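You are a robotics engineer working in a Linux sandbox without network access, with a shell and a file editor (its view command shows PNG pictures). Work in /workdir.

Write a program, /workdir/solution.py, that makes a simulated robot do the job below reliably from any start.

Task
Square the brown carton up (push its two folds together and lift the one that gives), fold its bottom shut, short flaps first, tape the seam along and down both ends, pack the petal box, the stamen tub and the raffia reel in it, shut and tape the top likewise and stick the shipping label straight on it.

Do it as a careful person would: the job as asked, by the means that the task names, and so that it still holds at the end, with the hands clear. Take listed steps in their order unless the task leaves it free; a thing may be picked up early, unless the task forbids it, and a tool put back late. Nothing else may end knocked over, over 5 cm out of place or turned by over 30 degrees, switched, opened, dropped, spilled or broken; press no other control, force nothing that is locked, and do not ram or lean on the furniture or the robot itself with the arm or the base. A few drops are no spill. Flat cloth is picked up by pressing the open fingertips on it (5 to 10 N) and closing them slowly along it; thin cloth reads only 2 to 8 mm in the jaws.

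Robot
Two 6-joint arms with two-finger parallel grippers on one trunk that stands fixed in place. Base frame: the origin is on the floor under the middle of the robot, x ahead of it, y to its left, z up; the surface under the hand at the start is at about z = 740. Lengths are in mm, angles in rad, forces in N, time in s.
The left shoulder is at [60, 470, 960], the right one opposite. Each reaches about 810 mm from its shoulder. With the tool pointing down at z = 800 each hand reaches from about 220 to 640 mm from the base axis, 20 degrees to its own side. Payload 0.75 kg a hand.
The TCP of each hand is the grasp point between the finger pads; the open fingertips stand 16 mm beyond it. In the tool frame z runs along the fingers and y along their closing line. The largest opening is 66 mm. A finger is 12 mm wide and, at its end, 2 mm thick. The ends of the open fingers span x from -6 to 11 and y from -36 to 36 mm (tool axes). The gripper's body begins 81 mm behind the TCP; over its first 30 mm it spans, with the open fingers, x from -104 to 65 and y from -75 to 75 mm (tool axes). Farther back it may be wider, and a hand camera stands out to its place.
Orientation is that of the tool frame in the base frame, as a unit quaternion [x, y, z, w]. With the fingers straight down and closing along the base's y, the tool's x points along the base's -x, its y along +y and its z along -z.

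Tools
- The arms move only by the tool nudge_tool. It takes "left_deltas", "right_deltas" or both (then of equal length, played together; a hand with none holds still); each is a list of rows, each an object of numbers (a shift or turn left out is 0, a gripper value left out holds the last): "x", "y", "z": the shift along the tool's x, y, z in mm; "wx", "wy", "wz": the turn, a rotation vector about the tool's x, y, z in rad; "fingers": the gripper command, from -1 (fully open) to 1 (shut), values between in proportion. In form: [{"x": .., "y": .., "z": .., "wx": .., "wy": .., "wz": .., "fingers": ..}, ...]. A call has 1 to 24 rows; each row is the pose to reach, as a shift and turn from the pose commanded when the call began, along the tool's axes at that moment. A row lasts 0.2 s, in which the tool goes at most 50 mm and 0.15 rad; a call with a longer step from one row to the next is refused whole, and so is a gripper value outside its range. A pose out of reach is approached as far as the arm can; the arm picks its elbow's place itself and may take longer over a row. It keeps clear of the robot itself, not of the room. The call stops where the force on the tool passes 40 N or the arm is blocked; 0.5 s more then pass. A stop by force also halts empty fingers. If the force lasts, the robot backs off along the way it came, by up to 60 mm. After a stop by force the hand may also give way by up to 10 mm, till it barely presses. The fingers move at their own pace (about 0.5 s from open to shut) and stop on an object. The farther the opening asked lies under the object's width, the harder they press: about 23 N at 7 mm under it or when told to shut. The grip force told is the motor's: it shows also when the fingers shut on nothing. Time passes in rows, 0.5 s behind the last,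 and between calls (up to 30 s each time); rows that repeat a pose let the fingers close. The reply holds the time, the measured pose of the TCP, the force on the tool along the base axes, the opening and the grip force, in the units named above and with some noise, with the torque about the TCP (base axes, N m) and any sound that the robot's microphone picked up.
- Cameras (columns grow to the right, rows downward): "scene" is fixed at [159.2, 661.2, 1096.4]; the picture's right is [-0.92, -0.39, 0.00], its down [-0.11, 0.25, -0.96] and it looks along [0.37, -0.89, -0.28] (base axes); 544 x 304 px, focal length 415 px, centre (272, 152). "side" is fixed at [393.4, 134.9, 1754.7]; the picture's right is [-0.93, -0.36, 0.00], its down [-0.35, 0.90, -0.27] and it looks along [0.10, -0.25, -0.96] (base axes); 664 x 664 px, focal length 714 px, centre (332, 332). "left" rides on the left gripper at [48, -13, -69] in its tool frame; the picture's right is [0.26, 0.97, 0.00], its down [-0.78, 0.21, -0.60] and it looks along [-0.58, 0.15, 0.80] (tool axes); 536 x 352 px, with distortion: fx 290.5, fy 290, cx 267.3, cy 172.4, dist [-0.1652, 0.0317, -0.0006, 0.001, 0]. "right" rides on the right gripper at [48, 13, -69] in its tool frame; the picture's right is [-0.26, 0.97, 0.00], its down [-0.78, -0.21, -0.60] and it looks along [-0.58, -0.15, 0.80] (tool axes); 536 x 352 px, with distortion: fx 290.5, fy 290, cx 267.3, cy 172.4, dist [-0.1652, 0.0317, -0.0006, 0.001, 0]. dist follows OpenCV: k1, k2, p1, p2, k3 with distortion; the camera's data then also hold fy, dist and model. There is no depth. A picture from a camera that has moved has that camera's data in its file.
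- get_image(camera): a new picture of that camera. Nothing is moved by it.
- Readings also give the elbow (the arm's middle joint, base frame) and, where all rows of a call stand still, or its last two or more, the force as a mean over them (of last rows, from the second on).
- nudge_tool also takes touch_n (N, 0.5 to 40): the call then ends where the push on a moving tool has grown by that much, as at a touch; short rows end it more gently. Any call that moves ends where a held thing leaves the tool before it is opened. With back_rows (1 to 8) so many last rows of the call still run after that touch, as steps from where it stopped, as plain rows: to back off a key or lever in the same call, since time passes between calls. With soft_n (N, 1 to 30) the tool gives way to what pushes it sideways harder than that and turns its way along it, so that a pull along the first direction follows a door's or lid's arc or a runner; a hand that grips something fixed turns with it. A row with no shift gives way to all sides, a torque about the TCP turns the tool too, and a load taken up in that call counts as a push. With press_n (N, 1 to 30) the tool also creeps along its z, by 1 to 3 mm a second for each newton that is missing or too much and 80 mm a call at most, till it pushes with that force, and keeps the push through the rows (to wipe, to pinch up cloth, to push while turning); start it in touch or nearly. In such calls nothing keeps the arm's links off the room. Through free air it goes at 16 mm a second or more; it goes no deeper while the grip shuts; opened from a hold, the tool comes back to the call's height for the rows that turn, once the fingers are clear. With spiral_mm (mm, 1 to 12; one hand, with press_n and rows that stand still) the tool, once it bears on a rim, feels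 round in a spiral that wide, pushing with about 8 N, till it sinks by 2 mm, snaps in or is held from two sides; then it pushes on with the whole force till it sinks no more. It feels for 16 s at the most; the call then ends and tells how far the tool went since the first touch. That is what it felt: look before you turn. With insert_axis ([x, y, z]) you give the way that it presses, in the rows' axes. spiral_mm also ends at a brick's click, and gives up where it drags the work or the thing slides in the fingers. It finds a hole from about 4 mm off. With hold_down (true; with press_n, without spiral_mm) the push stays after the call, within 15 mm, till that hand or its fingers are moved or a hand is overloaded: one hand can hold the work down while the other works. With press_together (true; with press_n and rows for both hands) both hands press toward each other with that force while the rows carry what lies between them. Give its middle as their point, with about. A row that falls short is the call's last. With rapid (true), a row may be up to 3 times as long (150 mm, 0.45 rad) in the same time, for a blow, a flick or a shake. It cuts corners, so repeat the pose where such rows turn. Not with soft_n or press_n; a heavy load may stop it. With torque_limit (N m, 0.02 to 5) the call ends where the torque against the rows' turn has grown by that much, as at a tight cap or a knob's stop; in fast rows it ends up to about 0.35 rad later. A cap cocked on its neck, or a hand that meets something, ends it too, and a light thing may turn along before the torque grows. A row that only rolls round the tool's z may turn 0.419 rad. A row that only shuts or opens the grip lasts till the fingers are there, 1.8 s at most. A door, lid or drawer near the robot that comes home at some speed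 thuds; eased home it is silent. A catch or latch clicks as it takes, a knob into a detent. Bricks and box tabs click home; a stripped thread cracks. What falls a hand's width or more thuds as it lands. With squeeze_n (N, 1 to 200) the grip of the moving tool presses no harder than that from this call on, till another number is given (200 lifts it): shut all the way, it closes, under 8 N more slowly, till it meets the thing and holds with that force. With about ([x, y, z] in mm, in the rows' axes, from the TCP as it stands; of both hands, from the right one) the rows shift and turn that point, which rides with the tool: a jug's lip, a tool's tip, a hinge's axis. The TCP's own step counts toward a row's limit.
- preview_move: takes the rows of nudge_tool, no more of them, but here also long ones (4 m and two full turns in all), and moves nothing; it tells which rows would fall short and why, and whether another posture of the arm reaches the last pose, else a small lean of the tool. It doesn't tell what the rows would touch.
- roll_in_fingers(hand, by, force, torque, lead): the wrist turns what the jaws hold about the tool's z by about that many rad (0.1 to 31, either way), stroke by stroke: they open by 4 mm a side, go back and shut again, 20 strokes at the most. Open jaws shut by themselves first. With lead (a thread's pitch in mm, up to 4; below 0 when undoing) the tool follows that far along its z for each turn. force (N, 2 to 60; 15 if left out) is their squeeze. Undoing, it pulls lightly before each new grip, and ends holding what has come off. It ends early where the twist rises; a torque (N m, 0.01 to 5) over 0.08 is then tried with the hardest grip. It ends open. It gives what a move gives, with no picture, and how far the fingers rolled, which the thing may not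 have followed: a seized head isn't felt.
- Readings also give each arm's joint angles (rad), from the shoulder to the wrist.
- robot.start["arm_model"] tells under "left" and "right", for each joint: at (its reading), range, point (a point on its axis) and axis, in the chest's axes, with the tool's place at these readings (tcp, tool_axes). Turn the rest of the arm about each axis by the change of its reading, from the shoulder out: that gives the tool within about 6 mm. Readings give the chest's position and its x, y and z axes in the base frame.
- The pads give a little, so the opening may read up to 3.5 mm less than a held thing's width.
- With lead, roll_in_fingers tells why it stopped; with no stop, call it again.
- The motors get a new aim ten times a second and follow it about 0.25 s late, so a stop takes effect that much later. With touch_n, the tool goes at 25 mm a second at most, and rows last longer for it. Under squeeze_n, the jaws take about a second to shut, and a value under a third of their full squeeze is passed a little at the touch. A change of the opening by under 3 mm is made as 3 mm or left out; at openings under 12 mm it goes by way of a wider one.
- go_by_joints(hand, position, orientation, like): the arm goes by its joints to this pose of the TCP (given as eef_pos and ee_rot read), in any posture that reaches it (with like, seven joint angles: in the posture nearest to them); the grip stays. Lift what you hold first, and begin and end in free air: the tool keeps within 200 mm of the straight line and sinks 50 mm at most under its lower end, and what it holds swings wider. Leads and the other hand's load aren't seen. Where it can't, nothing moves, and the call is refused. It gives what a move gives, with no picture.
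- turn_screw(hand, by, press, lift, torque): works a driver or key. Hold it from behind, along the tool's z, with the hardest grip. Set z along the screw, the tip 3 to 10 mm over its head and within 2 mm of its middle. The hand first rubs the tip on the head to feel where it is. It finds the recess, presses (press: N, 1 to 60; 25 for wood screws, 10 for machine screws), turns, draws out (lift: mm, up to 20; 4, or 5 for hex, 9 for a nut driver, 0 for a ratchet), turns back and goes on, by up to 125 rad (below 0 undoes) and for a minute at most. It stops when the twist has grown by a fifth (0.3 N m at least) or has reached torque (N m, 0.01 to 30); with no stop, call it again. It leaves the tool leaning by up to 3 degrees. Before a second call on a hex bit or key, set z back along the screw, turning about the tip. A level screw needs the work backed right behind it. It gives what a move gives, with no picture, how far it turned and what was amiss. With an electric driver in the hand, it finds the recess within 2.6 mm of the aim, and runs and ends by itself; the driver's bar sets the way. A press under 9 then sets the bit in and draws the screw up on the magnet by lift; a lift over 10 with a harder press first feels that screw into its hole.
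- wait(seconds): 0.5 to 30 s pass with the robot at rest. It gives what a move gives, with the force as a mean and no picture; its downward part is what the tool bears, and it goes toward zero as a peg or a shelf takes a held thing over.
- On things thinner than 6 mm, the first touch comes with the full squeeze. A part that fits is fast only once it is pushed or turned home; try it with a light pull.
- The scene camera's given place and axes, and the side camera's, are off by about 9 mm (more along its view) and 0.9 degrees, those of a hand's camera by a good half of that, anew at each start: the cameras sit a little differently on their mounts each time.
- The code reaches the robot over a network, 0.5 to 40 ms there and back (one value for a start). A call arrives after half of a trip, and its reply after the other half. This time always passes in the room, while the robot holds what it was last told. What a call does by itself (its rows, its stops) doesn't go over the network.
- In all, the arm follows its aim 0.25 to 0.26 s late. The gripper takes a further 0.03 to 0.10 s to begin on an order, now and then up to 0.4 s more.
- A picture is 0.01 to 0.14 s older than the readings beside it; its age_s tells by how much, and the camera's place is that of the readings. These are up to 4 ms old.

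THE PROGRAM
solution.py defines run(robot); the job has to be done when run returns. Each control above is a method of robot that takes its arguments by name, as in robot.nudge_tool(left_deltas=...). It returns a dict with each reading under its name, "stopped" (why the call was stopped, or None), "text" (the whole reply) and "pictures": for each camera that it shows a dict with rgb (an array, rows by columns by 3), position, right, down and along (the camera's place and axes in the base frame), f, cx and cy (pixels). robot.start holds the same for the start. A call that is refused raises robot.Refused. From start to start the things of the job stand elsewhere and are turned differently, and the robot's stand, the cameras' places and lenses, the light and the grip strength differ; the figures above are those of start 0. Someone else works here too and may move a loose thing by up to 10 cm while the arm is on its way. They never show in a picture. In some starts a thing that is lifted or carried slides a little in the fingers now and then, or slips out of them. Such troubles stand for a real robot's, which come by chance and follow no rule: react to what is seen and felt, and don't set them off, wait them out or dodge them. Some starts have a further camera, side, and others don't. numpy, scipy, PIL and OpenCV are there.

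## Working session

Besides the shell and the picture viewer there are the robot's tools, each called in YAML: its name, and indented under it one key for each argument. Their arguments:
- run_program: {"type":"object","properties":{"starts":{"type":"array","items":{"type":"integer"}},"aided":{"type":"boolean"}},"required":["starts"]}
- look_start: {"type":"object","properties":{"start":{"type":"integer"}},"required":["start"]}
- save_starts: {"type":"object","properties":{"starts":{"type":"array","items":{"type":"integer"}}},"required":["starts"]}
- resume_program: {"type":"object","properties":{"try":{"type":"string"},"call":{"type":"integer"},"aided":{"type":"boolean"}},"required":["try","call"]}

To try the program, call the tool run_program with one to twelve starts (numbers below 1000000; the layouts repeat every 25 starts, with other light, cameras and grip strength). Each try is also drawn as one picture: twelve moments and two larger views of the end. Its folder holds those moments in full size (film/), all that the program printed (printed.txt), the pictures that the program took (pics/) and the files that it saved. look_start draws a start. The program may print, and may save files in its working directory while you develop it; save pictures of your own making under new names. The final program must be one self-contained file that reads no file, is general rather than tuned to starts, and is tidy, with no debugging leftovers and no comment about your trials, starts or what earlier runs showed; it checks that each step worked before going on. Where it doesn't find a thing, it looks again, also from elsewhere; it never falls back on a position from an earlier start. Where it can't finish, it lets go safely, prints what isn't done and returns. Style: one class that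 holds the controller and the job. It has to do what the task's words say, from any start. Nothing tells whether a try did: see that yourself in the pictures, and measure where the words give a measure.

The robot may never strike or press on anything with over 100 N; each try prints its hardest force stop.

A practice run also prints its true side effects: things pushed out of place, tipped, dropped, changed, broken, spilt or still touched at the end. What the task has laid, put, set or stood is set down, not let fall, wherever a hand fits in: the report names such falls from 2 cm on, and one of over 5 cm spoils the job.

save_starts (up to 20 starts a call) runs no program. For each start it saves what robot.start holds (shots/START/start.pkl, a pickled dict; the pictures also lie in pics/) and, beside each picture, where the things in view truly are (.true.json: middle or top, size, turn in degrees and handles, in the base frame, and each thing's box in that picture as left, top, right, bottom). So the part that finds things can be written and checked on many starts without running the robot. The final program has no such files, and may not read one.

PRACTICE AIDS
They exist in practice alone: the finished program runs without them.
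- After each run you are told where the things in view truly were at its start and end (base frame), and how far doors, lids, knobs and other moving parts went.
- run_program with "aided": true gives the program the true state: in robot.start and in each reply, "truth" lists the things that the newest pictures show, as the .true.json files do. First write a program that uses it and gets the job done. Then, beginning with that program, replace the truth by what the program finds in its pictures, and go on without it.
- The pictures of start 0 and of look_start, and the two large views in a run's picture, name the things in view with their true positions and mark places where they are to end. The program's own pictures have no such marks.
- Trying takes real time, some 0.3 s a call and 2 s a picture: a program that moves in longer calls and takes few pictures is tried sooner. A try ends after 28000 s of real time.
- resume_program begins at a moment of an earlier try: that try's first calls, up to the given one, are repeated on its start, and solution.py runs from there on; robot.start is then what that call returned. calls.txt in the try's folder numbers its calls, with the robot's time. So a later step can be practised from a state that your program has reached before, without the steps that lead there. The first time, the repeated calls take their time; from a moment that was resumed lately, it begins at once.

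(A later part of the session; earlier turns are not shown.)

```bash
cd /workdir && cat dev/job/c_square.py dev/job/d_stand.py dev/job/g_flip.py
```

```text
    # ------------------------------------------------------------ squaring the carton up

    def find_tube(self):
        """Measures the carton as it lies, flat or opened."""
        for _ in range(3):
            x, y, yaw, _ = self.lying
            middle, _ = lying_pose(x, y, yaw, 50)
            views = [self.look_from('left', vec(280, middle[1] / 2 + 190, 1130), middle),
                     self.look_from('right', vec(270, middle[1] - 80, 1200), middle)]
            guesses = [(x, y, yaw, corner) for corner in (2, 25, 50, 72)] + [(*self.spot_flat_carton(views), 2)]
            lying = self.measure(views, 'card', lying_solids, guesses, (30, 30, 10, 15), 1.1)
            if lying is not None:
                self.lying = lying
                return
            self.lying[:3] = guesses[-1][:3]
        raise RuntimeError('the carton is not to be found')

    def fold_room(self, place):
        """By how many mm the hands would reach the folds, clear of the gun and the feeder, if the carton lay at a place."""
        lying, fixtures = np.r_[place, self.lying[2:]], self.fixtures()
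        away = place + rz(lying[2])[:2, 1] * LENGTH / 2 - SHOULDER['left'][:2]
        spare = min(FOLD_REACH - np.linalg.norm(away), place[0] - max(self.edge + 95, 375)) * 0.7
        if spare < -30:
            return spare
        poses = self.folds(lying, 0, 2, 12, 2)
        rim = placed([(x, y, 5) for x in (-135, 135) for y in np.linspace(-290, 120, 12)], *lying[:3])
        return min(spare, self.room(np.c_[rim, np.zeros(len(rim))], fixtures),
                   *(self.room(self.arm_balls(hand, *poses[hand][:2], 0), fixtures) - 3 * (hand == 'right') for hand in HANDS))

    def squaring_place(self):
        """Where the carton is best squared: where it lies, if that will do."""
        if self.fold_room(self.lying[:2]) >= 0:
            return self.lying[:2]
        shifts = np.array(list(itertools.product(range(-120, 81, 10), range(-80, 141, 10))), float)
        return self.lying[:2] + max(shifts, key=lambda by: min(self.fold_room(self.lying[:2] + by), 12) - np.linalg.norm(by) / 25)

    def drag_carton(self, place):
        """The right hand's fingertips press on the flat carton and slide it to a place."""
        def way(tilt):
            R = tool(np.clip(heading(start - SHOULDER['right'][:2]), yaw - 45, yaw + 45), tilt)
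            return [(*by_tip(placed([0, -40, 2 * CARD + rise], *xy, yaw), R), OPEN) for xy, rise in ((start, 120), (start, 25), (start, 0), (place, 0))]

        start, yaw = self.lying[:2], self.lying[2]
        (high, near, down, there), posture = self.easiest('right', map(way, (0, 15, 30, 45)), 0.1)
        self.travel('right', *high[:2], posture)
        self.settle(2, right=near)
        self.push['right'] = -10 * UP
        self.move(right=down, step=6)
        self.push['right'] = np.r_[6 * unit(place - start), -10]
        self.move(right=there, step=8)
        self.back_off('right', 0, None, 120)

    def fold_pose(self, hand, place, yaw, lean, across):
        """Shut fingers with the back of one finger's end at a place, leaning toward the carton and along its fold."""
        push, ahead = MIRROR[hand] * rz(yaw)[:, 1], rz(yaw)[:, 0]
        z = unit(push * np.tan(np.radians(lean)) + ahead * np.tan(np.radians(across)) - UP)
        R = frame(z, np.cross(rz(yaw)[:, 1], z))
        return *by_tip(place + UP * 6 * abs(R[2, 0]) - 2 * push, R), SHUT

    def folds(self, lying, front, end, back=0.0, rise=0.0):
        """The poses that hold the folds while the long wall stands at `front` degrees and the short one at `end`."""
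        x, y, yaw, _ = lying
        left = rz(yaw)[:, 1]
        fold = vec(x, y, TABLE) + left * LENGTH / 2
        across = next((a for a in range(0, 50, 5) if all(
            self.solve('left', *self.fold_pose('left', fold + UP * z - 15 * left, yaw, 30, a)[:2], USUAL, 0.1) is not None for z in (0, 190))), 50)
        opened = min((front + end - 2) / 70, 1.0)
        ramps = 30 + 8 * opened, 24 + 11 * opened
        heights = LENGTH * sin(front) + 2.7 - 6 * min(front / 20, 1), WIDTH * sin(end) + 3 - 7 * opened
        runs = 0, LENGTH * cos(front) + WIDTH * cos(end)
        return {hand: self.fold_pose(hand, fold - left * run - MIRROR[hand] * left * (CARD * sin(angle) + back) + UP * (height + rise),
                                     yaw, ramp, across * (hand == 'left'))
                for hand, ramp, height, run, angle in zip(HANDS, ramps, heights, runs, (front, end))}

    def squeeze(self, left, right, down=0.0):
        """Has the hands push the folds together; the left fingertips also bear down on the table."""
        along = rz(self.lying[2])[:, 1]
        self.push = {'left': -left * along - down * UP, 'right': right * along}

    def break_open(self, rise):
        """Pushes the flat carton's folds together and lifts the right one; tells whether it gives.

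        The left fingertips stay down on the table, under the crease's middle, where they can't catch in it.
        """
        def poses(end, back):
            return {**self.folds(self.lying, 0, end, back, rise), 'left': self.folds(self.lying, 0, end, back, -3)['left']}

        force, spans = 0.0, []
        self.squeeze(0, 0, 6)
        self.move(**poses(2, 2))
        for end in (2, 2, 2, 2, 2, 4, 6, 8, 11, 14, 18, 22):
            felt = (self.force('left') - self.force('right')) @ rz(self.lying[2])[:, 1] / 2
            before, force = force, np.clip(force + min(0.7 * (26 - 1.4 * max(end - 11, 0) - felt), 8), 0, 35)
            self.squeeze(min(before, force), force, 6)
            self.move(**poses(end, 0), step=5)
            spans.append(np.linalg.norm(np.subtract(*[p + 16 * R[:, 2] for p, R in map(self.pose, HANDS)])))
            if spans[-1] < LENGTH + WIDTH * cos(end) - 15:
                break
        log(np.array(spans))
        return len(spans) == 12 and spans[-1] < spans[4] - 3

    def open_out(self, rise):
        """Opens the carton well past square, as its creases spring back, and lets it down again."""
        self.both([self.folds(self.lying, 0, 2, 12, 40), self.folds(self.lying, 0, 2, 10, 15)], step=20)
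        self.settle(0.8, **self.folds(self.lying, 0, 2, 4, 2))
        if self.break_open(rise):
            for front, end, force in ((4, 24, 8), (12, 28, 5), (22, 34, 3), (30, 40, 2), (37, 48, 2), (43, 57, 2), (49, 63, 2), (54, 70, 2), (61, 78, 3)):
                self.squeeze(force, force)
                self.move(**self.folds(self.lying, front, end), step=12)
            self.probe()
            way = [(50, 68, -3, -3), (40, 58, -4, -5), (28, 56, -5, -6), (15, 65, -5, -6), (4, 73, -4, -4), (1, 74, 25)]
        else:
            self.move(**self.folds(self.lying, 0, 4), step=8)
            way = [(0, 2, 15, 2)]
        self.squeeze(0, 0)
        for station in way:
            self.move(**self.folds(self.lying, *station), step=12)
            self.probe()
        self.move(**self.folds(self.lying, *way[-1][:2], 50, 130))
        self.anchor(*HANDS)

    def square(self):
        for attempt, rise in enumerate((0, 0, 0, -1.5, 1.5, 0, -1.5, 1.5)):
            place = self.squaring_place()
            if np.linalg.norm(place - self.lying[:2]) > 1:
                self.drag_carton(place)
            else:
                for hand, pose in self.folds(self.lying, 0, 2, 12, 170).items():
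                    self.set_grip(hand, OPEN)
                    self.travel(hand, *pose[:2])
                if self.unmoved(HANDS, 'card', lying_solids, self.lying, (30, 30, 10, 1)) or attempt > 2:
                    self.open_out(rise)
            self.find_tube()
            if self.lying[3] > 40:
                return
        raise RuntimeError('the carton does not open')

    def probe(self):
        pass

    # ------------------------------------------------------------ standing the tube on its top flaps

    def standing_place(self):
        return max(self.edge + 70, 405), -145

    def ways_up(self):
        """Ways to take the tube by its upper bottom flap and swing it, bottom up, to where `self.box` is.

        Their last two poses lead on to the place where it will be shut.
        """
        x, y, yaw, corner = self.lying
        start = vec(x, y, TABLE + CARD) + rz(yaw) @ vec(-HINGE[0], -WIDTH * cos(corner), WIDTH * sin(corner) + CARD / 2)
        end, last = self.on_box(self.hinge('right'), DOWN)[0], vec(*self.work, self.rim) - SIDE * rz(SEAM)[:, 1]
        for first, slant, early in itertools.product((15, 25, 35, 45), (20, 10, 30, 0, -8, -15, -22), (0, 0.25)):
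            in_flap = frame([cos(slant), sin(slant), 0], [sin(slant), -cos(slant), 0])

            def held(hinge, facing, pitch):
                turn = rz(facing) @ ry(pitch)
                return hinge + turn @ vec(-50, 0, 0), turn @ in_flap

            p, R = held(start, yaw, 0)[0], held(start, yaw, first)[1]
            before = p - 68 * held(start, yaw, 0.6 * first)[1][:, 2]
            swing = [held(start + moved * (end - start) + rise * UP, yaw + turned * (TURNED - 90 - yaw), pitch)
                     for moved, rise, turned, pitch in ((0.1 + early, 110, early / 2, 42), (0.3 + early, 110, 0.2 + early, 58),
                                                        (0.7 + early, 80, 0.6 + early, 75), (1, 45, 1, 91), (1, 30, 1, 91))]
            if self.room(self.arm_balls('right', before, R), PLATFORM) > 8:
                yield [(before + 120 * UP, R), (before, R, OPEN), (p, R), (p + 2.4 * first * UP, R), *swing,
                       held((end + last) / 2 + 22 * UP, (TURNED + SEAM) / 2 - 90, 91), held(last + 22 * UP, SEAM - 90, 91)]

    def take_tube(self):
        """The right hand pinches the lying tube's upper flap; returns the rest of its way."""
        for attempt in range(4):
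            way, posture = self.easiest('right', self.ways_up())
            self.park('left')
            self.set_grip('right', OPEN)
            self.travel('right', *way[0], posture)
            if self.unmoved(['right'], 'card', lying_solids, self.lying, (30, 30, 10, 3)) or attempt:
                self.settle(2, right=way[1])
                self.move(right=way[2], step=12)
                (p, R), rise = way[2], way[3][0] - way[2][0]
                slack = 50 * np.tan(np.arcsin(-R[2, 2]))
                self.set_grip('right', jaws(CARD + slack + 4))
                self.move(right=[(p + share * rise, R, jaws(CARD + (1 - share) * slack)) for share in (0.15, 0.4)], step=5)
                self.set_grip('right', SHUT)
                if self.holds('right', 1):
                    return way[3:-2]
                self.move(right=[(None, None, OPEN)] * 3 + [way[1], way[0]], step=20)
            self.find_tube()
        raise RuntimeError('the carton\'s flap is not to be had')

    def stand_up(self):
        """Stands the tube bottom up, unless a mishap has left it so; the right hand keeps hold of its flap."""
        if self.lying is None:
            return
        self.box = vec(*self.standing_place(), TURNED, 74, 0, 0, 0, 0)
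        self.move(right=self.take_tube(), step=18, turn=5)
        self.anchor('right')
        self.probe()
        if not (self.holds('right', 1) and self.lower('right', 40)):
            raise RuntimeError('the carton does not stand')
        self.lying = None
        self.probe()

    def find_fallen_tube(self):
        """Finds the tube, lying or standing, after it has got away from the hand."""
        target = (lying_pose(*self.lying)[0] + vec(*self.standing_place(), TABLE + 100)) / 2
        views = [self.look_from(hand, target + 1.15 * place, target) for hand in HANDS for place in BOX_VIEWS[hand]]
        self.park(*HANDS)
        grid, share = self.plan_view(views, 'card', TABLE + 90)
        inside = (np.nan_to_num(share) > 0.85) & (np.linalg.norm(grid - target[:2], axis=-1) < 300)
        middle = grid[inside].mean(0) if inside.any() else target[:2]
        lying = self.match(views, 'card', lying_solids, [(*(middle + 30 * rz(yaw)[:2, 1]), yaw, 70) for yaw in range(-75, 76, 25)], (30, 30, 10, 10))
        standing = self.match(views, 'card', self.box_solids, [(*middle, yaw, 72, 0, 0, 0, 0) for yaw in range(-50, 121, 20)], (25, 25, 8, 10, 3, 3, 3, 3))
        self.lying, self.box = (lying[0] if lying[1] - lying[2] > standing[1] - standing[2] else None), standing[0]

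    def lower(self, hand, most, stride=4.0):
        """Lowers a hand till what it holds rests on something; tells whether it does."""
        p, R = self.aim[hand]
        lags = []
        for depth in np.arange(stride, most + stride, stride):
            self.move(**{hand: (p - depth * UP, R)})
            lags.append(self.pose(hand)[0][2] - self.aim[hand][0][2])
            if lags[-1] > min(lags) + 3.5:
                break
        log('  lags', np.array(lags))
        self.move(**{hand: (self.aim[hand][0] + (lags[-1] - min(lags) - 1) * UP, R)})
        self.anchor(hand)
        return lags[-1] > min(lags) + 3.5

    def box_solids(self, box):
        """The standing carton; `box` holds its place, turn and corner, and the flaps to the right, far, left and near."""
        below = np.full(4, 0.0 if self.rim > TABLE + FLAP + HINGE[0] else 90.0)
        return vec(*box[:2], self.rim - HINGE[0]) + carton_plates(box[3], np.r_[box[4:], below]) @ rz(box[2]).T

    def find_box(self, hand):
        """Measures the standing carton and its upper flaps; if it isn't there, looks again from farther off."""
        middle, guesses = vec(*self.box[:2], self.rim - 30), [self.box]
        stiff = self.rim < TABLE + FLAP + HINGE[0] or self.box[4:].min() > 85
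        spread = np.r_[25, 25, 8, 2 if stiff else 10, np.where(self.box[4:] > 85, 0.5, 12)]
        for away in (np.eye(3), 1.15 * rz(20), 1.15 * rz(-20)):
            views = [self.look_from(hand, middle + away @ place, middle) for place in BOX_VIEWS[hand]]
            box = self.measure(views, 'card', self.box_solids, guesses, spread, 1.1)
            if box is not None:
                self.box = box
                return
            guesses = [self.box + np.r_[0, 0, turn, np.zeros(5)] for turn in range(-80, 81, 20)]
        raise RuntimeError('the carton is not to be found')

    def note_pinch(self):
        """Measures the carton and works out where the right hand holds its long flap."""
        if not self.holds('right', 1):
            raise RuntimeError('the carton slipped out of the fingers')
        self.find_box('left')
        p, R = self.aim['right']
        origin, turn, _ = self.on_box(self.hinge('right'), rx(-self.box[LONG_FLAP['right']]))
        self.pinch['right'] = (p - origin) @ turn, turn.T @ R
        log('  pinch', self.pinch['right'][0], np.degrees(rotvec(self.pinch['right'][1] @ DOWN.T)))
        self.probe()

    def carry_box(self, place, yaw):
        """The right hand brings the carton to a place by its long flap and keeps hold; open below, it is lifted."""
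        if not self.holds('right', 1):
            self.take_flap('right', 10, 58, tool(0, 15))
        start, way, lift = self.box[:3].copy(), [], 22 * (self.rim > TABLE + FLAP + HINGE[0])
        if np.linalg.norm(start[:2] - place) < 20 and abs(start[2] - yaw) < 6:
            return
        for share in np.linspace(0, 1, 7):
            self.box[:3] = start + share * (vec(*place, yaw) - start)
            p, R, _ = self.flap_pinch('right', self.box[LONG_FLAP['right']])
            way.append((p + lift * UP, R))
        self.move(right=way, step=15, turn=5)
        self.anchor('right')
        if lift:
            self.lower('right', 30)
        self.note_pinch()

    # ------------------------------------------------------------ turning the carton over

    def clamp(self, x, height, roll, tilt, gap):
        """Both hands' open fingertips on the long walls, rolled about the line between them."""
        half = SIDE + CARD / 2 + gap + 6 * cos(tilt)
        return {hand: self.on_box(*by_tip(vec(x, -MIRROR[hand] * half, TABLE + height - self.rim), ry(roll) @ tool(90 * MIRROR[hand], tilt)), jaws(50))
                for hand in HANDS}

    def quarter_turn(self, start, lifted, end):
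        """Lifts the carton between the pads' ends, which grip only while level, rolls it a quarter and sets it down."""
        self.settle(1.5, **self.clamp(*start, 90, 90, 7))
        self.move(**self.clamp(*start, 90, 90, 0), step=4)
        for hand in HANDS:
            self.bear(hand, vec(0, 15 * MIRROR[hand], 0))
        self.move(**self.clamp(*start, 90, 90, -1))
        self.both([self.clamp(*lifted, roll, 90, -1) for roll in (90, 60, 30, 0)] + [self.clamp(end[0], end[1] + 15, 0, 84, -1)], step=12, turn=6)
        self.probe()
        self.move(**self.clamp(*end, 0, 84, -1), step=4)
        self.probe()
        self.push = {hand: np.zeros(3) for hand in HANDS}
        self.move(**self.clamp(*end, 0, 84, 12), step=8)
        self.anchor(*HANDS)

    def turn_over(self):
        """Turns the carton onto its end wall and from there onto its bottom, midway between the goods and the gun."""
        self.place_box(self.flip_place, 4)
        for hand, pose in self.clamp(0, 290, 90, 90, 50).items():
            self.travel(hand, *pose[:2], vec(0, 0, 1, 2, 1, -1))
        self.move(**self.clamp(0, 160, 90, 90, 25))
        self.quarter_turn((0, 145), (-10, 215), (-35, 123))
        self.both([self.clamp(-20, 160, 0, 90, 16), self.clamp(0, 160, 90, 90, 16)])
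        self.quarter_turn((0, 156), (-20, 200), (-32, 78))
        self.both([self.clamp(-32, 130, 0, 70, 30), self.clamp(-32, 270, 0, 50, 60)], step=20)
        self.anchor(*HANDS)
        self.rim = TABLE + 2 * HINGE[0] + CARD / 2
        self.box[3:] = 90, 0, 0, 0, 0
```

```bash
cd /workdir && cat dev/job/f_tape.py; sed -n 1,135p dev/job/a_geom.py
```

```text
    # ------------------------------------------------------------ taping

    def gun_grip(self, pitch=0.0, rise=0.0):
        """The right hand's pose at the handle of the gun where it lies."""
        return placed(GUN_GRIP + rise * UP, *self.gun), rz(self.gun[2]) @ ry(pitch) @ GUN_IN_HAND.T

    @staticmethod
    def held_gun(points, hold):
        """Points of the gun from the TCP, in the gun's nominal axes; `hold` tells how far it has slid and pivoted."""
        return (points - GUN_GRIP) @ ry(hold[3]).T + hold[:3]

    def roller_at(self, x, z, lean, y=0.0):
        """The right hand's pose that has the roller at a place on the carton, the handle leaning toward its near end.

        The gun is canted a little, which keeps the handle's end resting on the hand.
        """
        axes = rx(10) @ frame([0, -1, 0], [sin(lean), 0, -cos(lean)])
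        return self.on_box(vec(x, y, z) - axes @ self.held_gun(ROLLER, self.hold), axes @ GUN_IN_HAND.T)

    def carry_way(self):
        """The way of the gun from its place on the table to over the carton."""
        def hanging(place, share, pitch):
            return place, rz(self.gun[2] + share * (self.box[2] - 90 - self.gun[2])) @ ry(pitch) @ GUN_IN_HAND.T

        return [self.gun_grip(24, 90), self.gun_grip(38, 190), hanging(vec(440, -490, 1010), 0.45, 50),
                hanging(vec(460, -450, self.rim + 160), 0.9, 68), self.roller_at(100, 45, 12, -130)]

    def take_gun(self):
        """The right hand takes the gun by its handle and brings it over the carton."""
        for attempt in range(3):
            self.find('right', 'tape gun')
            self.gun = self.things['tape gun']
            p, R = self.gun_grip(22)
            self.travel('right', p + 110 * UP, R)
            if self.unmoved(['right'], 'warm', lambda at: placed(GUN, *at), self.gun, (10, 10, 5)):
                break
        if self.gun_home is None or (self.gun_at_home and np.linalg.norm(self.gun - self.gun_home) > 25):
            self.gun_home = self.gun
        self.settle(1.5, right=(p + 45 * UP, R, OPEN))
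        self.move(right=(p, R), step=15)
        self.set_grip('right', SHUT)
        self.hold, self.gun_at_home = vec(13, 0, 0, 0), False
        if self.holds('right'):
            self.push['right'] = GUN_WEIGHT * UP
            self.move(right=self.carry_way(), step=30)
        if not self.holds('right'):
            raise RuntimeError('the tape gun is not in the fingers')

    def sight_gun(self):
        """Measures with the left camera how the gun has settled in the jaws."""
        p, R = self.pose('right')
        hold = self.measure([self.view('left')], 'vivid', lambda at: p + self.held_gun(GUN, at) @ (R @ GUN_IN_HAND).T, self.hold, (6, 3, 4, 3))
        self.hold = self.hold if hold is None else hold

    def roll_to(self, x, z, lean, step, y=2.0):
        """Moves the roller along the seam, making up for how far the arm trails to one side; tells whether tape ran."""
        trail = (self.aim['right'][0] - self.pose('right')[0]) @ rz(self.box[2])[:, 1]
        self.move(right=self.roller_at(x, z, lean, y + np.clip(trail, -8, 8)), step=step)
        return self.heard('rip')

    def tape_seam(self):
        """Rolls the tape on from the middle of the seam to its far end; tells whether it was heard to run all the way.

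        Where it falls silent, the roller goes back and bears down harder or a little to one side.
        """
        top, taped = CARD / 2 + ROLLER_RADIUS + 2, -45
        self.settle(2, right=self.roller_at(-12, top + 14, 12))
        self.sight_gun()
        self.gprobe()
        for depth, y in ((0, 2), (3, 2), (6, 2), (6, 9), (6, -5), (9, 2), (9, 9), (9, -5), (12, 2)):
            self.settle(2, right=self.roller_at(max(taped, -12), top + 8, 12, y))
            self.push['right'] = (GUN_WEIGHT - 9) * UP
            for x in range(max(taped, -12), 121, 11):
                if self.roll_to(x, top - depth, 12, 6, y):
                    taped = x
                elif x - taped >= 33:
                    break
                if x in (-12, 32, 98):
                    self.sight_gun()
            self.gprobe()
            log(' taped', depth, y, taped)
            self.push['right'] = GUN_WEIGHT * UP
            if taped >= 98:
                return True
            self.move(right=self.roller_at(x, top + 10, 12, y), step=8)
        return False

    def tape_wall(self):
        """Hooks the roller over the far end and draws it against the wall, harder and harder as the gun gives way.

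        Returns on how many of the three stretches the tape was heard to run.
        """
        wall, depth, runs = END + CARD / 2 + ROLLER_RADIUS, 17, 0
        self.move(right=self.roller_at(wall + 8, 22, 18), step=12)
        self.settle(2, right=self.roller_at(wall + 8, -6, 18, 2))
        widest = self.opening('right') + 3.5
        for z, lean in ((-6, 18), (-25, 12), (-44, 5)):
            for _ in range(5):
                depth += 8 * (self.opening('right') < widest)
                if self.roll_to(wall - depth, z, lean, 10):
                    runs += 1
                    break
            self.gprobe()
        self.move(right=[self.roller_at(wall + 5, -40, 8), self.roller_at(wall + 5, 45, 12, -40)], step=15)
        log(' wall', runs, depth)
        return runs

    def return_gun(self):
        self.gun = self.gun_home - self.hold[0] * rz(self.gun_home[2])[:, 0]
        way = self.carry_way()
        nearest = np.argmin([np.linalg.norm(p - self.aim['right'][0]) for p, *_ in way])
        self.move(right=way[nearest::-1], step=30)
        self.push['right'] = np.zeros(3)
        self.move(right=self.gun_grip(22, 2), step=12)
        self.back_off('right', 0, OPEN, 120)
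        self.gun_at_home = True

    def tape_half(self):
        """Tapes from the middle of the seam down its far end, with a fresh grip on the gun if one pass won't do."""
        seam, wall = False, 0
        for attempt in range(4):
            try:
                self.take_gun()
                if seam:
                    self.settle(2, right=self.roller_at(90, 30, 12))
                    self.sight_gun()
                seam = seam or self.tape_seam()
                wall = max(wall, self.tape_wall())
                self.return_gun()
            except RuntimeError as why:
                self.recover(why, 'right')
            if seam and self.gun_at_home and wall >= 3 - min(attempt, 1):
                return
        raise RuntimeError('the tape does not stick')

    def stroke(self, normal, turn, place):
        """The way of shut fingertips that clamp two opposite walls and slide the carton round.

        The left one's wall faces `normal` at first. Each station holds both hands' poses and the way that wall faces.
        """
        half = (END if abs(wrap(normal - self.box[2], 180)) < 45 else SIDE) + CARD / 2
        shares = np.linspace(0, 1, 3 + int(abs(turn) / 20))
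        for share, gap, z in [(0, 30, 80), (0, 26, 20), (0, 20, -25), *[(share, 3, -25) for share in shares], (1, 22, -25), (1, 30, 80)]:
            facing, middle = normal + share * turn, vec(*(self.box[:2] + share * (place - self.box[:2])), self.rim + z)
            axes = {'left': tool(-50 - facing / 4, np.interp(facing, (50, 85), (54, 46))), 'right': tool(50 + facing / 4, 42)}
            out = rz(facing)[:, 0]
            yield {hand: (*by_tip(middle - MIRROR[hand] * (half + gap) * out, axes[hand]), SHUT) for hand in HANDS}, out

    def shove(self, stroke):
        way = [poses for poses, _ in stroke]
        for hand in HANDS:
            self.travel(hand, *way[0][hand][:2])
        self.move(**way[1])
        self.settle(3, **way[2])
        for poses, out in stroke[3:-2]:
            self.push = {hand: MIRROR[hand] * 10 * out for hand in HANDS}
            self.move(**poses, step=12)
        self.probe()
        self.push = {hand: np.zeros(3) for hand in HANDS}
        self.both(way[-2:], step=15)
        self.anchor(*HANDS)
        self.park('left')

    def place_box(self, place, yaw):
        """Brings the shut carton to a place and a heading, by strokes as long as the arms can follow."""
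        for _ in range(9):
            turn = yaw - self.box[2]
            if abs(turn) < 5 and np.linalg.norm(place - self.box[:2]) < 15:
                return
            choices = [(normal, np.clip(normal + share * turn, 46, 162) - normal) for share in np.linspace(1, 0, 19)
                       for normal in 40 + (self.box[2] - 40) % 90 + vec(0, 90) if normal < 165]
            for normal, by in sorted(choices, key=lambda choice: abs(turn - choice[1])):
                stroke = list(self.stroke(normal, by, place))
                if all(self.ease(hand, [poses[hand] for poses, _ in stroke], USUAL) > 0.08 for hand in HANDS):
                    break
            else:
                raise RuntimeError('the carton is out of reach')
            log(' stroke', round(normal), round(by))
            try:
                self.shove(stroke)
                self.box[:3] = *place, self.box[2] + by
            except RuntimeError as why:
                self.recover(why, *HANDS)
            self.find_box('right')
        raise RuntimeError('the carton does not stay where it is slid')

    def hold_seam(self):
        """The left hand presses on the near end of the seam."""
        p, R, grip = self.astride(29, 6, 0, 1, 56)
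        self.travel('left', p + 80 * UP, R)
        self.settle(2, left=(p + 20 * UP, R, grip))
        self.bear('left', -24 * UP)
        self.move(left=(p, R), step=8)

    def tape(self):
        """Tapes the seam from its middle and down the far end, turns the carton round and does the other half."""
        self.find_box('right')
        self.tape_half()
        self.back_off('left', 30, None, 90)
        self.box[2] -= 180
        self.place_box(self.work, SEAM)
        self.hold_seam()
        self.tape_half()
        self.back_off('left', 30, None, 90)
        self.park('left')
        self.find_box('right')
"""Squares a flat carton, shuts and tapes its bottom, packs it, shuts and tapes its top and labels it."""
import contextlib
import functools
import itertools
import re

import cv2
import numpy as np
from scipy.spatial.transform import Rotation

HANDS, OTHER = ('left', 'right'), {'left': 'right', 'right': 'left'}
OPEN, SHUT = -1.0, 1.0
FIRM, GENTLE = 200.0, 15.0
TABLE = 740.0


# ---------------------------------------------------------------- geometry (mm, degrees)

def vec(*values):
    return np.array(values, float)


def unit(v):
    return np.asarray(v, float) / np.linalg.norm(v)


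def sin(degrees):
    return np.sin(np.radians(degrees))


def cos(degrees):
    return np.cos(np.radians(degrees))


def wrap(degrees, period=360.0):
    return (degrees + period / 2) % period - period / 2


def heading(v):
    return np.degrees(np.arctan2(v[1], v[0]))


def rx(a):
    c, s = cos(a), sin(a)
    return np.array([[1, 0, 0], [0, c, -s], [0, s, c]])


def ry(a):
    c, s = cos(a), sin(a)
    return np.array([[c, 0, s], [0, 1, 0], [-s, 0, c]])


def rz(a):
    c, s = cos(a), sin(a)
    return np.array([[c, -s, 0], [s, c, 0], [0, 0, 1]])


def rotvec(R):
    return Rotation.from_matrix(R).as_rotvec()


def rotmat(w):
    return Rotation.from_rotvec(w).as_matrix()


def frame(z, x):
    """The frame with this z axis whose x axis is nearest to x."""
    z = unit(z)
    x = unit(np.asarray(x, float) - z * np.dot(x, z))
    return np.column_stack([x, np.cross(z, x), z])


UP = vec(0, 0, 1)
DOWN = frame(-UP, [-1, 0, 0])


def by_tip(place, R, side=0.0):
    """The pose that has the fingers' end, `side` mm along their closing line, at a place."""
    return place - R @ vec(0, side, 16), R


def tool(azimuth, tilt, roll=0.0):
    """Fingers leaning from straight down toward an azimuth, camera underneath, then rolled."""
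    return rz(azimuth) @ ry(-tilt) @ DOWN @ rz(roll)


def jaws(opening):
    """The gripper command for an opening."""
    return 1 - opening / 33


# ---------------------------------------------------------------- the arms (joint angles in rad)

SHOULDER = {'left': vec(60, 470, 960), 'right': vec(60, -470, 960)}
MIRROR = {'left': -1.0, 'right': 1.0}
UPPER_ARM, FOREARM, HAND_LENGTH = vec(59.55, 0, 300), 300.0, 199.7
REACH = 585.0
LOWEST = vec(-3.054, -1.815, 0.035, -3.054, -1.8326, -3.054)
HIGHEST = vec(3.054, 1.2217, 3.1067, 3.054, 2.199, 3.054)
FRICTION_BAND = vec(4, 16, 8, 2, 3, 1.5) * 1e-3
STIFFNESS = vec(165, 320, 350, 90, 170, 15) * 1e3
SAG_PER_TORQUE = vec(0, 3.6, 1.9, 15, 13, 0) * 1e-6
FLANGE = ry(90)
CAMERA_PLACE = {'left': vec(48, -13, -69), 'right': vec(48, 13, -69)}
CAMERA_AXES = {'left': frame([-0.5767, 0.1545, 0.8022], [0.2588, 0.9659, 0]),
               'right': frame([-0.5767, -0.1545, 0.8022], [-0.2588, 0.9659, 0])}


def chain(hand, q):
    """The TCP, the tool's axes, and a point and the direction of each joint's axis."""
    m, a = MIRROR[hand], np.degrees(q)
    waist = rz(m * a[0])
    upper = waist @ ry(a[1])
    fore = upper @ ry(a[2] - 90)
    rolled = fore @ rx(m * a[3])
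    R = rolled @ ry(a[4]) @ rx(m * a[5]) @ FLANGE
    shoulder = SHOULDER[hand]
    elbow = shoulder + upper @ UPPER_ARM
    wrist = elbow + FOREARM * fore[:, 0]
    points = np.array([shoulder, shoulder, elbow, wrist, wrist, wrist])
    axes = np.array([m * UP, waist[:, 1], waist[:, 1], m * fore[:, 0], rolled[:, 1], m * R[:, 2]])
    return wrist + HAND_LENGTH * R[:, 2], R, points, axes


def forward(hand, q):
    return chain(hand, q)[:2]


def inverse(hand, p, R, near):
    """The joint angles for a pose in the wrist posture nearest to `near`; None if the arm is too short."""
    m, d = MIRROR[hand], p - HAND_LENGTH * R[:, 2] - SHOULDER[hand]
    reach, upper = np.linalg.norm(d), np.linalg.norm(UPPER_ARM)
    if not 50 < reach < upper + FOREARM:
        return None
    waist, rise = np.arctan2(d[1], d[0]), np.arctan2(d[2], np.hypot(d[0], d[1]))
```

```bash
cd /workdir && sed -n 61,88p runs/123_start210/out.txt | cut -c1-200; echo; sed -n 50,62p runs/123_start217/out.txt | cut -c1-200; echo; grep -E "pinch" runs/123_start*/out.txt | cut -c1-110 | head -60
```

```text
== 5 stiffen [241] t=238 w 91 B 0 2 57 -0 T ? -1 0 -0 (309,-130,877 -115 90) | reel 423,272,765 -90 | tub 475,215,769 -90 | box 375,160,760 -90 | label 599,155,815 -90
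  lags [0.6 0.9 1.  1.8 2.1 3.  5.9]
  seen card [ 411.8 -138.7  -19.9   86.3    3.2   46.8   -2.7   -0.1] 170 24
  pinch [ 3.9  1.4 54.7] [  0.5 -20.4   0.3]
[258] l p=424,114,1127 e=0,1,4 F=-7,3,-5 r p=383,-215,983 e=1,1,1 F=0,-2,-2 w=2.5 w 87 B -0 2 54 -0 T ? -1 0 -0 (446,-52,877 160 89)
[264] l p=273,-140,1004 e=3,2,1 F=-4,10,-1 r p=380,-225,981 e=0,-2,-1 F=4,2,0 w=2.5 w 87 B -0 -3 54 6 T ? -0 0 -0 (448,-56,881 160 91)
[266] l p=287,-147,1001 e=0,1,2 F=-6,11,-1 r p=383,-224,981 e=3,-2,-1 F=0,-6,-1 w=2.5 w 86 B -1 -3 54 14 T ? -0 0 -0 (455,-59,876 159 90)
[268] l p=300,-153,994 e=-3,1,3 F=-9,12,2 r p=386,-221,981 e=4,-5,-1 F=0,-9,-3 w=2.5 w 86 B -2 1 54 26 T ? -0 0 -0 (456,-60,876 159 90)
  TEXT 269 ['stopped in row 3 (left hand): the arm was blocked (arm near the other arm); the commanded pose is now the measured one']
[269] l p=302,-154,990 e=0,0,0 F=0,0,0 r p=387,-220,981 e=0,0,0 F=3,2,2 w=2.8 
MISHAP an arm was stopped on its way ['fold_shut', 'crease', 'press_short_flap', 'move', 'move', 'check_stop']
[270] l p=302,-154,990 e=0,0,0 F=0,0,0 r p=387,-220,981 e=0,0,0 F=3,2,2 w=2.8 w 86 B -2 0 54 29 T ? -0 0 -0 (456,-59,876 160 90)
  lags [ 8.5 15.5]
  seen card [ 426.9 -141.1  -22.1   86.5    0.5   46.    -0.4   11.4] 204 21
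[296] l p=301,-142,1007 e=3,2,7 F=-5,10,-2 r p=397,-232,984 e=0,-4,-1 F=4,3,-2 w=2.5 w 86 B -2 -3 54 18 T ? -1 0 -0 (463,-63,880 157 91)
[298] l p=313,-148,999 e=1,2,5 F=-7,11,-1 r p=402,-227,985 e=3,-4,0 F=-3,-8,-3 w=2.5 w 86 B -2 0 54 28 T ? -1 0 -0 (465,-62,877 158 90)
[300] l p=324,-154,994 e=0,1,9 F=-7,11,2 r p=405,-228,985 e=5,-7,0 F=-3,-9,-4 w=2.8 w 87 B -2 1 54 36 T ? -1 0 -0 (466,-63,876 158 90)
[302] l p=333,-158,986 e=0,0,15 F=-8,13,6 r p=406,-229,985 e=6,-8,-1 F=0,-10,-5 w=2.8 w 87 B -2 0 54 46 T ? -1 0 -0 (466,-63,877 158 90)
[304] l p=339,-158,977 e=5,1,22 F=0,-1,12 r p=406,-228,985 e=6,-8,0 F=-2,-8,-4 w=2.8 w 88 B -2 1 54 55 T ? -1 0 -0 (466,-63,877 157 90)
[306] l p=341,-156,953 e=6,2,12 F=1,-2,9 r p=402,-223,985 e=2,-2,-1 F=-5,-7,-6 w=2.5 w 88 B -2 2 54 80 T 2 -1 0 -0 (460,-59,876 157 90)
[308] l p=339,-157,931 e=3,3,4 F=0,0,6 r p=401,-222,985 e=1,-2,-1 F=-5,-6,-4 w=2.5 w 88 B -1 2 54 100 T 2 -1 ? -0 (460,-58,876 157 90)
  seen card [ 422.1 -141.3  -22.8   88.     3.8   46.1   -3.9   47.7] 140 42
[326] l p=376,-32,993 e=-1,-1,4 F=-1,5,2 w=2.3 r p=480,-181,982 e=-3,3,-1 F=5,2,6 w 88 B 2 1 56 50 T 1 -0 0 -0 (455,-59,878 158 90)
[328] l p=376,-32,992 e=-1,-1,3 F=-1,4,0 w=2.3 r p=478,-178,969 e=-2,3,2 F=-7,-5,0 w 88 B 2 1 68 50 T 1 0 0 -0 (455,-59,877 158 90)
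[330] l p=376,-32,992 e=-1,-1,3 F=-1,4,1 w=2.3 r p=476,-177,954 e=-3,3,2 F=2,1,5 w 88 B 2 1 82 50 T 1 0 0 ? (455,-59,877 158 90)
[332] l p=376,-32,993 e=-1,-1,4 F=-1,3,0 w=2.3 r p=476,-176,939 e=-2,3,1 F=1,2,6 w 88 B 2 1 96 50 T 1 0 0 ? (455,-59,877 158 90)
[343] l p=353,-73,946 e=10,6,4 F=7,-4,14 w=23.5 r p=475,-178,935 e=-3,1,-3 F=0,0,5 w 90 B 68 1 100 90 T ? 0 0 -0 (454,-61,876 156 90)
  TEXT 344 ['stopped in row 3 (left hand): the held thing left the tool; the commanded pose is now the measured one']

== 5 stiffen [211] t=207 w 90 B 0 4 62 -0 T ? -1 0 -0 (317,-129,879 -114 89) | reel 467,162,765 -75 | tub 475,244,769 -120 | box 370,206,760 87 | label 573,155,815 -77
  lags [0.7 0.8 0.8 1.5 1.5 1.9 2.  2.8]
  seen card [ 413.2 -135.7  -22.3   86.8    8.5   45.5   -3.1    1.4] 147 43
  pinch [-0.2 -1.2 55. ] [  1.6 -21.5  -0.2]
[229] l p=426,115,1124 e=-1,1,3 F=-6,3,-4 r p=379,-207,982 e=0,1,0 F=-2,-2,1 w=2.6 w 87 B -0 6 52 -0 T ? -1 0 -0 (458,-51,876 158 90)
[235] l p=275,-132,1002 e=1,2,0 F=-4,10,-1 r p=374,-221,982 e=1,-2,0 F=4,4,2 w=2.6 w 87 B -0 -4 52 4 T ? -1 0 -0 (458,-53,879 158 91)
[237] l p=286,-139,997 e=-4,1,-1 F=-6,12,-1 r p=377,-221,981 e=2,-3,-2 F=-2,-7,-2 w=2.6 w 86 B -2 -3 52 14 T ? -1 0 -0 (465,-58,876 157 90)
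[239] l p=301,-146,989 e=-4,1,0 F=-9,14,2 r p=381,-219,982 e=5,-6,-1 F=-1,-10,-3 w=2.6 w 86 B -2 0 52 26 T ? -0 0 -0 (467,-60,876 158 90)
  TEXT 240 ['left hand out of reach, approached as far as the arm can: row 2 (row 2: the arm would meet the other arm; short by 5.0 mm and 0.0 rad)']
[240] l p=306,-148,987 e=0,0,0 F=-9,15,4 r p=382,-219,982 e=0,0,0 F=1,-11,-3 w=2.6 
MISHAP an arm was stopped on its way ['fold_shut', 'crease', 'press_short_flap', 'move', 'move', 'check_stop']
[241] l p=306,-148,987 e=0,0,0 F=-9,15,4 r p=382,-219,982 e=0,0,0 F=1,-11,-3 w=2.6 w 86 B -2 0 52 32 T ? -0 0 -0 (467,-59,876 158 90)
  lags [ 7.5 15.3]

runs/123_start200/out.txt:  pinch [ 0.3  0.9 51.4] [  0.7 -20.6  -0.6]
runs/123_start200/out.txt:  pinch [ 1.3 -0.5 51.3] [ -0.5 -20.5  -1.2]
runs/123_start200/out.txt:  pinch [ 0.9 -1.4 50.4] [  1.  -21.1   0.5]
runs/123_start200/out.txt:  pinch [11.9 -3.3 57.9] [  1.6 -15.1  -0.4]
runs/123_start202/out.txt:  pinch [-0.1 -1.6 53.8] [ 0.6 -1.  -0. ]
runs/123_start202/out.txt:  pinch [ 1.3 -2.8 53.7] [ 0.7 -1.   0.2]
runs/123_start202/out.txt:  pinch [-0.8  1.8 55.9] [ 1.6 -0.7 -0.1]
runs/123_start202/out.txt:  pinch [10.4 -1.3 58.3] [ -0.1 -15.    0.3]
runs/123_start204/out.txt:  pinch [ 1.   2.2 56.1] [ 0.5 -1.  -0.2]
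runs/123_start204/out.txt:  pinch [ 2.2 -2.4 55.9] [ 1.4 -1.  -0.2]
runs/123_start204/out.txt:  pinch [ 0.7  1.1 54.9] [ 1.4 -0.3 -0.6]
runs/123_start204/out.txt:  pinch [14.3 -2.2 57.5] [  0.7 -15.   -0.1]
runs/123_start205/out.txt:  pinch [-4.4  7.6 76.2] [-5.   6.9  0.1]
runs/123_start205/out.txt:  pinch [-0.8 -1.3 76.3] [-0.2  6.9 -0. ]
runs/123_start205/out.txt:  pinch [-1.6  0.  74.9] [0.3 7.4 0.5]
runs/123_start208/out.txt:  pinch [ 0.7  2.7 49.6] [ 0.9 -1.  -0.9]
runs/123_start208/out.txt:  pinch [ 5.1  3.1 49.6] [ 1.1 -1.1 -0.4]
runs/123_start208/out.txt:  pinch [-1.5  2.  51.4] [ 0.7 -0.6 -0.2]
runs/123_start208/out.txt:  pinch [ 4.9 -1.3 58. ] [ -0.2 -15.   -0.1]
runs/123_start209/out.txt:  pinch [-1.3 -1.2 84.5] [  0.7 -21.5  -0.3]
runs/123_start209/out.txt:  pinch [ 0.3 -4.6 84.4] [  0.5 -21.5  -0.8]
runs/123_start209/out.txt:  pinch [-3.3  3.7 86.1] [ -0.5 -21.1  -0. ]
runs/123_start210/out.txt:  pinch [-0.1 -0.6 54.5] [  0.1 -20.1   0.1]
runs/123_start210/out.txt:  pinch [ 2.1 -3.1 54.4] [  0.7 -20.1  -0.5]
runs/123_start210/out.txt:  pinch [ 3.9  1.4 54.7] [  0.5 -20.4   0.3]
runs/123_start211/out.txt:  pinch [ 0.5  2.  55.2] [ -0.1 -10.2  -0.2]
runs/123_start211/out.txt:  pinch [ 4.7 -2.5 55. ] [  1.6 -10.2  -0.6]
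runs/123_start211/out.txt:  pinch [-1.8  2.7 53.9] [  0.6 -10.3  -0.3]
runs/123_start211/out.txt:  pinch [11.1 -0.2 59.1] [  0.6 -14.9  -0.2]
runs/123_start212/out.txt:  pinch [ 3.6  4.9 48.6] [ -0.7 -10.4   0.2]
runs/123_start212/out.txt:  pinch [ 4.6  0.  48.4] [  0.7 -10.4  -0.1]
runs/123_start212/out.txt:  pinch [-2.1  2.3 48.3] [  0.2 -10.4   0.4]
runs/123_start212/out.txt:  pinch [11.   1.4 58.5] [ -0.4 -14.9  -0. ]
runs/123_start215/out.txt:  pinch [-0.4 -0.7 52.8] [ -0.3 -20.5   0.4]
runs/123_start215/out.txt:  pinch [ 3.3 -3.2 52.7] [  0.1 -20.4  -0.7]
runs/123_start215/out.txt:  pinch [-1.   3.5 52.9] [ -1.4 -20.6   0.6]
runs/123_start217/out.txt:  pinch [ 0.5  4.7 61.6] [ -3.8 -21.1   1.1]
runs/123_start217/out.txt:  pinch [ 0.4  3.  61.6] [ -3.7 -20.8  -1.8]
runs/123_start217/out.txt:  pinch [-0.2 -1.2 55. ] [  1.6 -21.5  -0.2]
runs/123_start217/out.txt:  pinch [12.3 -3.1 57.1] [  1.2 -14.9   0.1]
runs/123_start219/out.txt:  pinch [ 2.2  6.2 53.3] [ -0.4 -10.5   0.4]
runs/123_start219/out.txt:  pinch [ 5.6  2.4 53.1] [  0.1 -10.6   0.8]
runs/123_start219/out.txt:  pinch [-4.2  2.3 53.3] [  1.4 -11.    0.1]
runs/123_start219/out.txt:  pinch [12.4 -0.7 57.6] [  0.4 -14.8   1. ]
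```

```bash
cd /workdir && cat tmp/q1.py tmp/q3.py tmp/st.py; python3 tmp/q1.py 123_start210 262 270; cat dev/clear.py | head -40
```

```text
exec(open('/workdir/tmp/st.py').read())
for n,d in states(sys.argv[1],int(sys.argv[2]),int(sys.argv[3])):
    print(n,*[f'| {h[0]} p={I(d.pose(h)[0])} e={I(d.pose(h)[0]-d.aim[h][0])} F={I(d.force(h))} w={d.opening(h):.0f} q={np.round(d.joints[h],2).tolist()}' for h in (sys.argv[4:] or HANDS)])
exec(open('/workdir/dev/off.py').read())
run=sys.argv[1]; a,b=int(sys.argv[2]),int(sys.argv[3]); box=vec(*map(float,sys.argv[5:]))
ns=sorted(int(re.findall(r'view(\d+)',f)[0]) for f in glob.glob(f'/workdir/runs/{run}/view*.pkl'))
d,V=load(run,[n for n in ns if a<=n<=b]); d.rim=float(sys.argv[4])
cv2.imwrite('tmp/a.png',np.hstack([overlay(d,v,d.box_solids(box),'card') for v in V]))
import sys,glob,pickle
sys.path.insert(0,'/workdir')
exec(open('/workdir/solution.py').read())
def state(run,n):
    d=Dev.__new__(Dev); d.__dict__.update(pickle.load(open(glob.glob(f'/workdir/runs/{run}*/state{n}.pkl')[0],'rb'))); return d
def states(run,a,b):
    for n in range(a,b+1):
        if glob.glob(f'/workdir/runs/{run}*/state{n}.pkl'): yield n,state(run,n)
262 | l p=235,-130,1002 e=-1,-1,0 F=0,-1,3 w=0 q=[1.38, 0.49, 1.29, -0.53, 0.64, 0.73] | r p=379,-224,981 e=-1,-1,-1 F=3,2,0 w=2 q=[0.8, 0.03, 1.86, -0.33, 1.04, 1.3]
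263 | l p=273,-140,1004 e=3,2,1 F=-4,10,-1 w=0 q=[1.32, 0.56, 1.16, -0.44, 0.66, 0.6] | r p=380,-225,981 e=0,-2,-1 F=4,2,0 w=2 q=[0.8, 0.03, 1.86, -0.33, 1.04, 1.3]
264 | l p=273,-140,1004 e=3,2,1 F=-4,10,-1 w=0 q=[1.32, 0.56, 1.16, -0.44, 0.66, 0.6] | r p=380,-225,981 e=0,-2,-1 F=4,2,0 w=2 q=[0.8, 0.03, 1.86, -0.33, 1.04, 1.3]
265 | l p=287,-147,1001 e=0,1,2 F=-6,11,-1 w=0 q=[1.29, 0.61, 1.1, -0.4, 0.67, 0.55] | r p=383,-224,981 e=3,-2,-1 F=0,-6,-1 w=2 q=[0.81, 0.05, 1.84, -0.34, 1.07, 1.3]
266 | l p=287,-147,1001 e=0,1,2 F=-6,11,-1 w=0 q=[1.29, 0.61, 1.1, -0.4, 0.67, 0.55] | r p=383,-224,981 e=3,-2,-1 F=0,-6,-1 w=2 q=[0.81, 0.05, 1.84, -0.34, 1.07, 1.3]
267 | l p=300,-153,994 e=-3,1,3 F=-9,12,2 w=0 q=[1.26, 0.65, 1.05, -0.37, 0.66, 0.51] | r p=386,-221,981 e=4,-5,-1 F=0,-9,-3 w=2 q=[0.83, 0.12, 1.74, -0.37, 1.2, 1.29]
268 | l p=300,-153,994 e=-3,1,3 F=-9,12,2 w=0 q=[1.26, 0.65, 1.05, -0.37, 0.66, 0.51] | r p=386,-221,981 e=4,-5,-1 F=0,-9,-3 w=2 q=[0.83, 0.12, 1.74, -0.37, 1.2, 1.29]
270 | l p=302,-154,990 e=0,0,0 F=0,0,0 w=0 q=[1.27, 0.65, 1.05, -0.38, 0.66, 0.51] | r p=387,-220,981 e=0,0,0 F=3,2,2 w=3 q=[0.82, 0.13, 1.73, -0.38, 1.2, 1.3]
exec(open('/workdir/dev/off.py').read())
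from scipy.spatial import cKDTree
def blk(lo,hi): return (vec(*lo)+vec(*hi))/2+CUBE*(vec(*hi)-vec(*lo))
def cloud(V,sp=5):
    n=[max(2,int(np.linalg.norm(V[k]-V[0])/sp)+1) for k in (4,2,1)]
    g=np.stack(np.meshgrid(*[np.linspace(0,1,k) for k in n],indexing='ij'),-1).reshape(-1,3); g=g[((g==0)|(g==1)).any(1)]
    w=np.prod(np.where(CUBE[None]>0,g[:,None],1-g[:,None]),2); return w@V
_c={}
def parts(hand,w):
    if (hand,w) not in _c:
        P={}
        for s,n in((-1,'f-'),(1,'f+')):
            P[n]=cloud(np.array([[(-6,6)[i] if k else(-22,14)[i],s*(w/2+j*(2 if k else 30)),16 if k else -75] for i in(0,1) for j in(0,1) for k in(0,1)],float),3)
        y=CAMERA_PLACE[hand][1]
        P['rail']=cloud(blk((-25,-75,-105),(20,75,-79))); P['brk']=cloud(blk((-104,-21,-125),(-25,21,-81))); P['cam']=cloud(blk((30,y-18,-98),(65,y+18,-62)))
        P['wrist']=cloud(blk((-28,-30,-225),(28,30,-105)),8); _c[hand,w]=P
    return _c[hand,w]
def world(hand,p,R,w,q=None):
    P={k:p+v@R.T for k,v in parts(hand,w).items()}
    if q is not None:
        pts=chain(hand,q)[2]; a=frame(pts[3]-pts[2],UP+0.01); P['fore']=pts[2]+cloud(blk((-25,-28,0),(25,28,300)),10)@a.T
    return P
def sdf(pts,V):
    E=np.array([V[4]-V[0],V[2]-V[0],V[1]-V[0]]); L=np.linalg.norm(E,axis=1); d=np.abs((pts-V.mean(0))@np.linalg.inv(E))*L-L/2
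    return np.linalg.norm(np.maximum(d,0),axis=1)+np.minimum(d.max(1),0)
NAMES=['Wr','Lr','lr','Wf','Sf','sf','Wl','Ll','ll','Wn','Sn','sn']
def gaps(P,solids,names=NAMES,lim=15):
    o=[]
    for k,v in P.items():
        for n,V in zip(names,solids):
            g=sdf(v,V).min()
            if g<lim: o.append(f'{k}/{n}:{g:.0f}')
    return ' '.join(o)
def between(P,Q):
    return min((cKDTree(b).query(a)[0].min().round(),k,l) for k,a in P.items() for l,b in Q.items())
def reach(hand,p,R,near=USUAL):
    q=inverse(hand,p,R,near); D=np.linalg.norm(p-HAND_LENGTH*R[:,2]-SHOULDER[hand])
    return q,f'D{D:.0f} '+('--' if q is None else 'q'+I(np.degrees(q[1:]))+('' if ((q>LOWEST+.08)&(q<HIGHEST-.08)).all() else '!!'))
```

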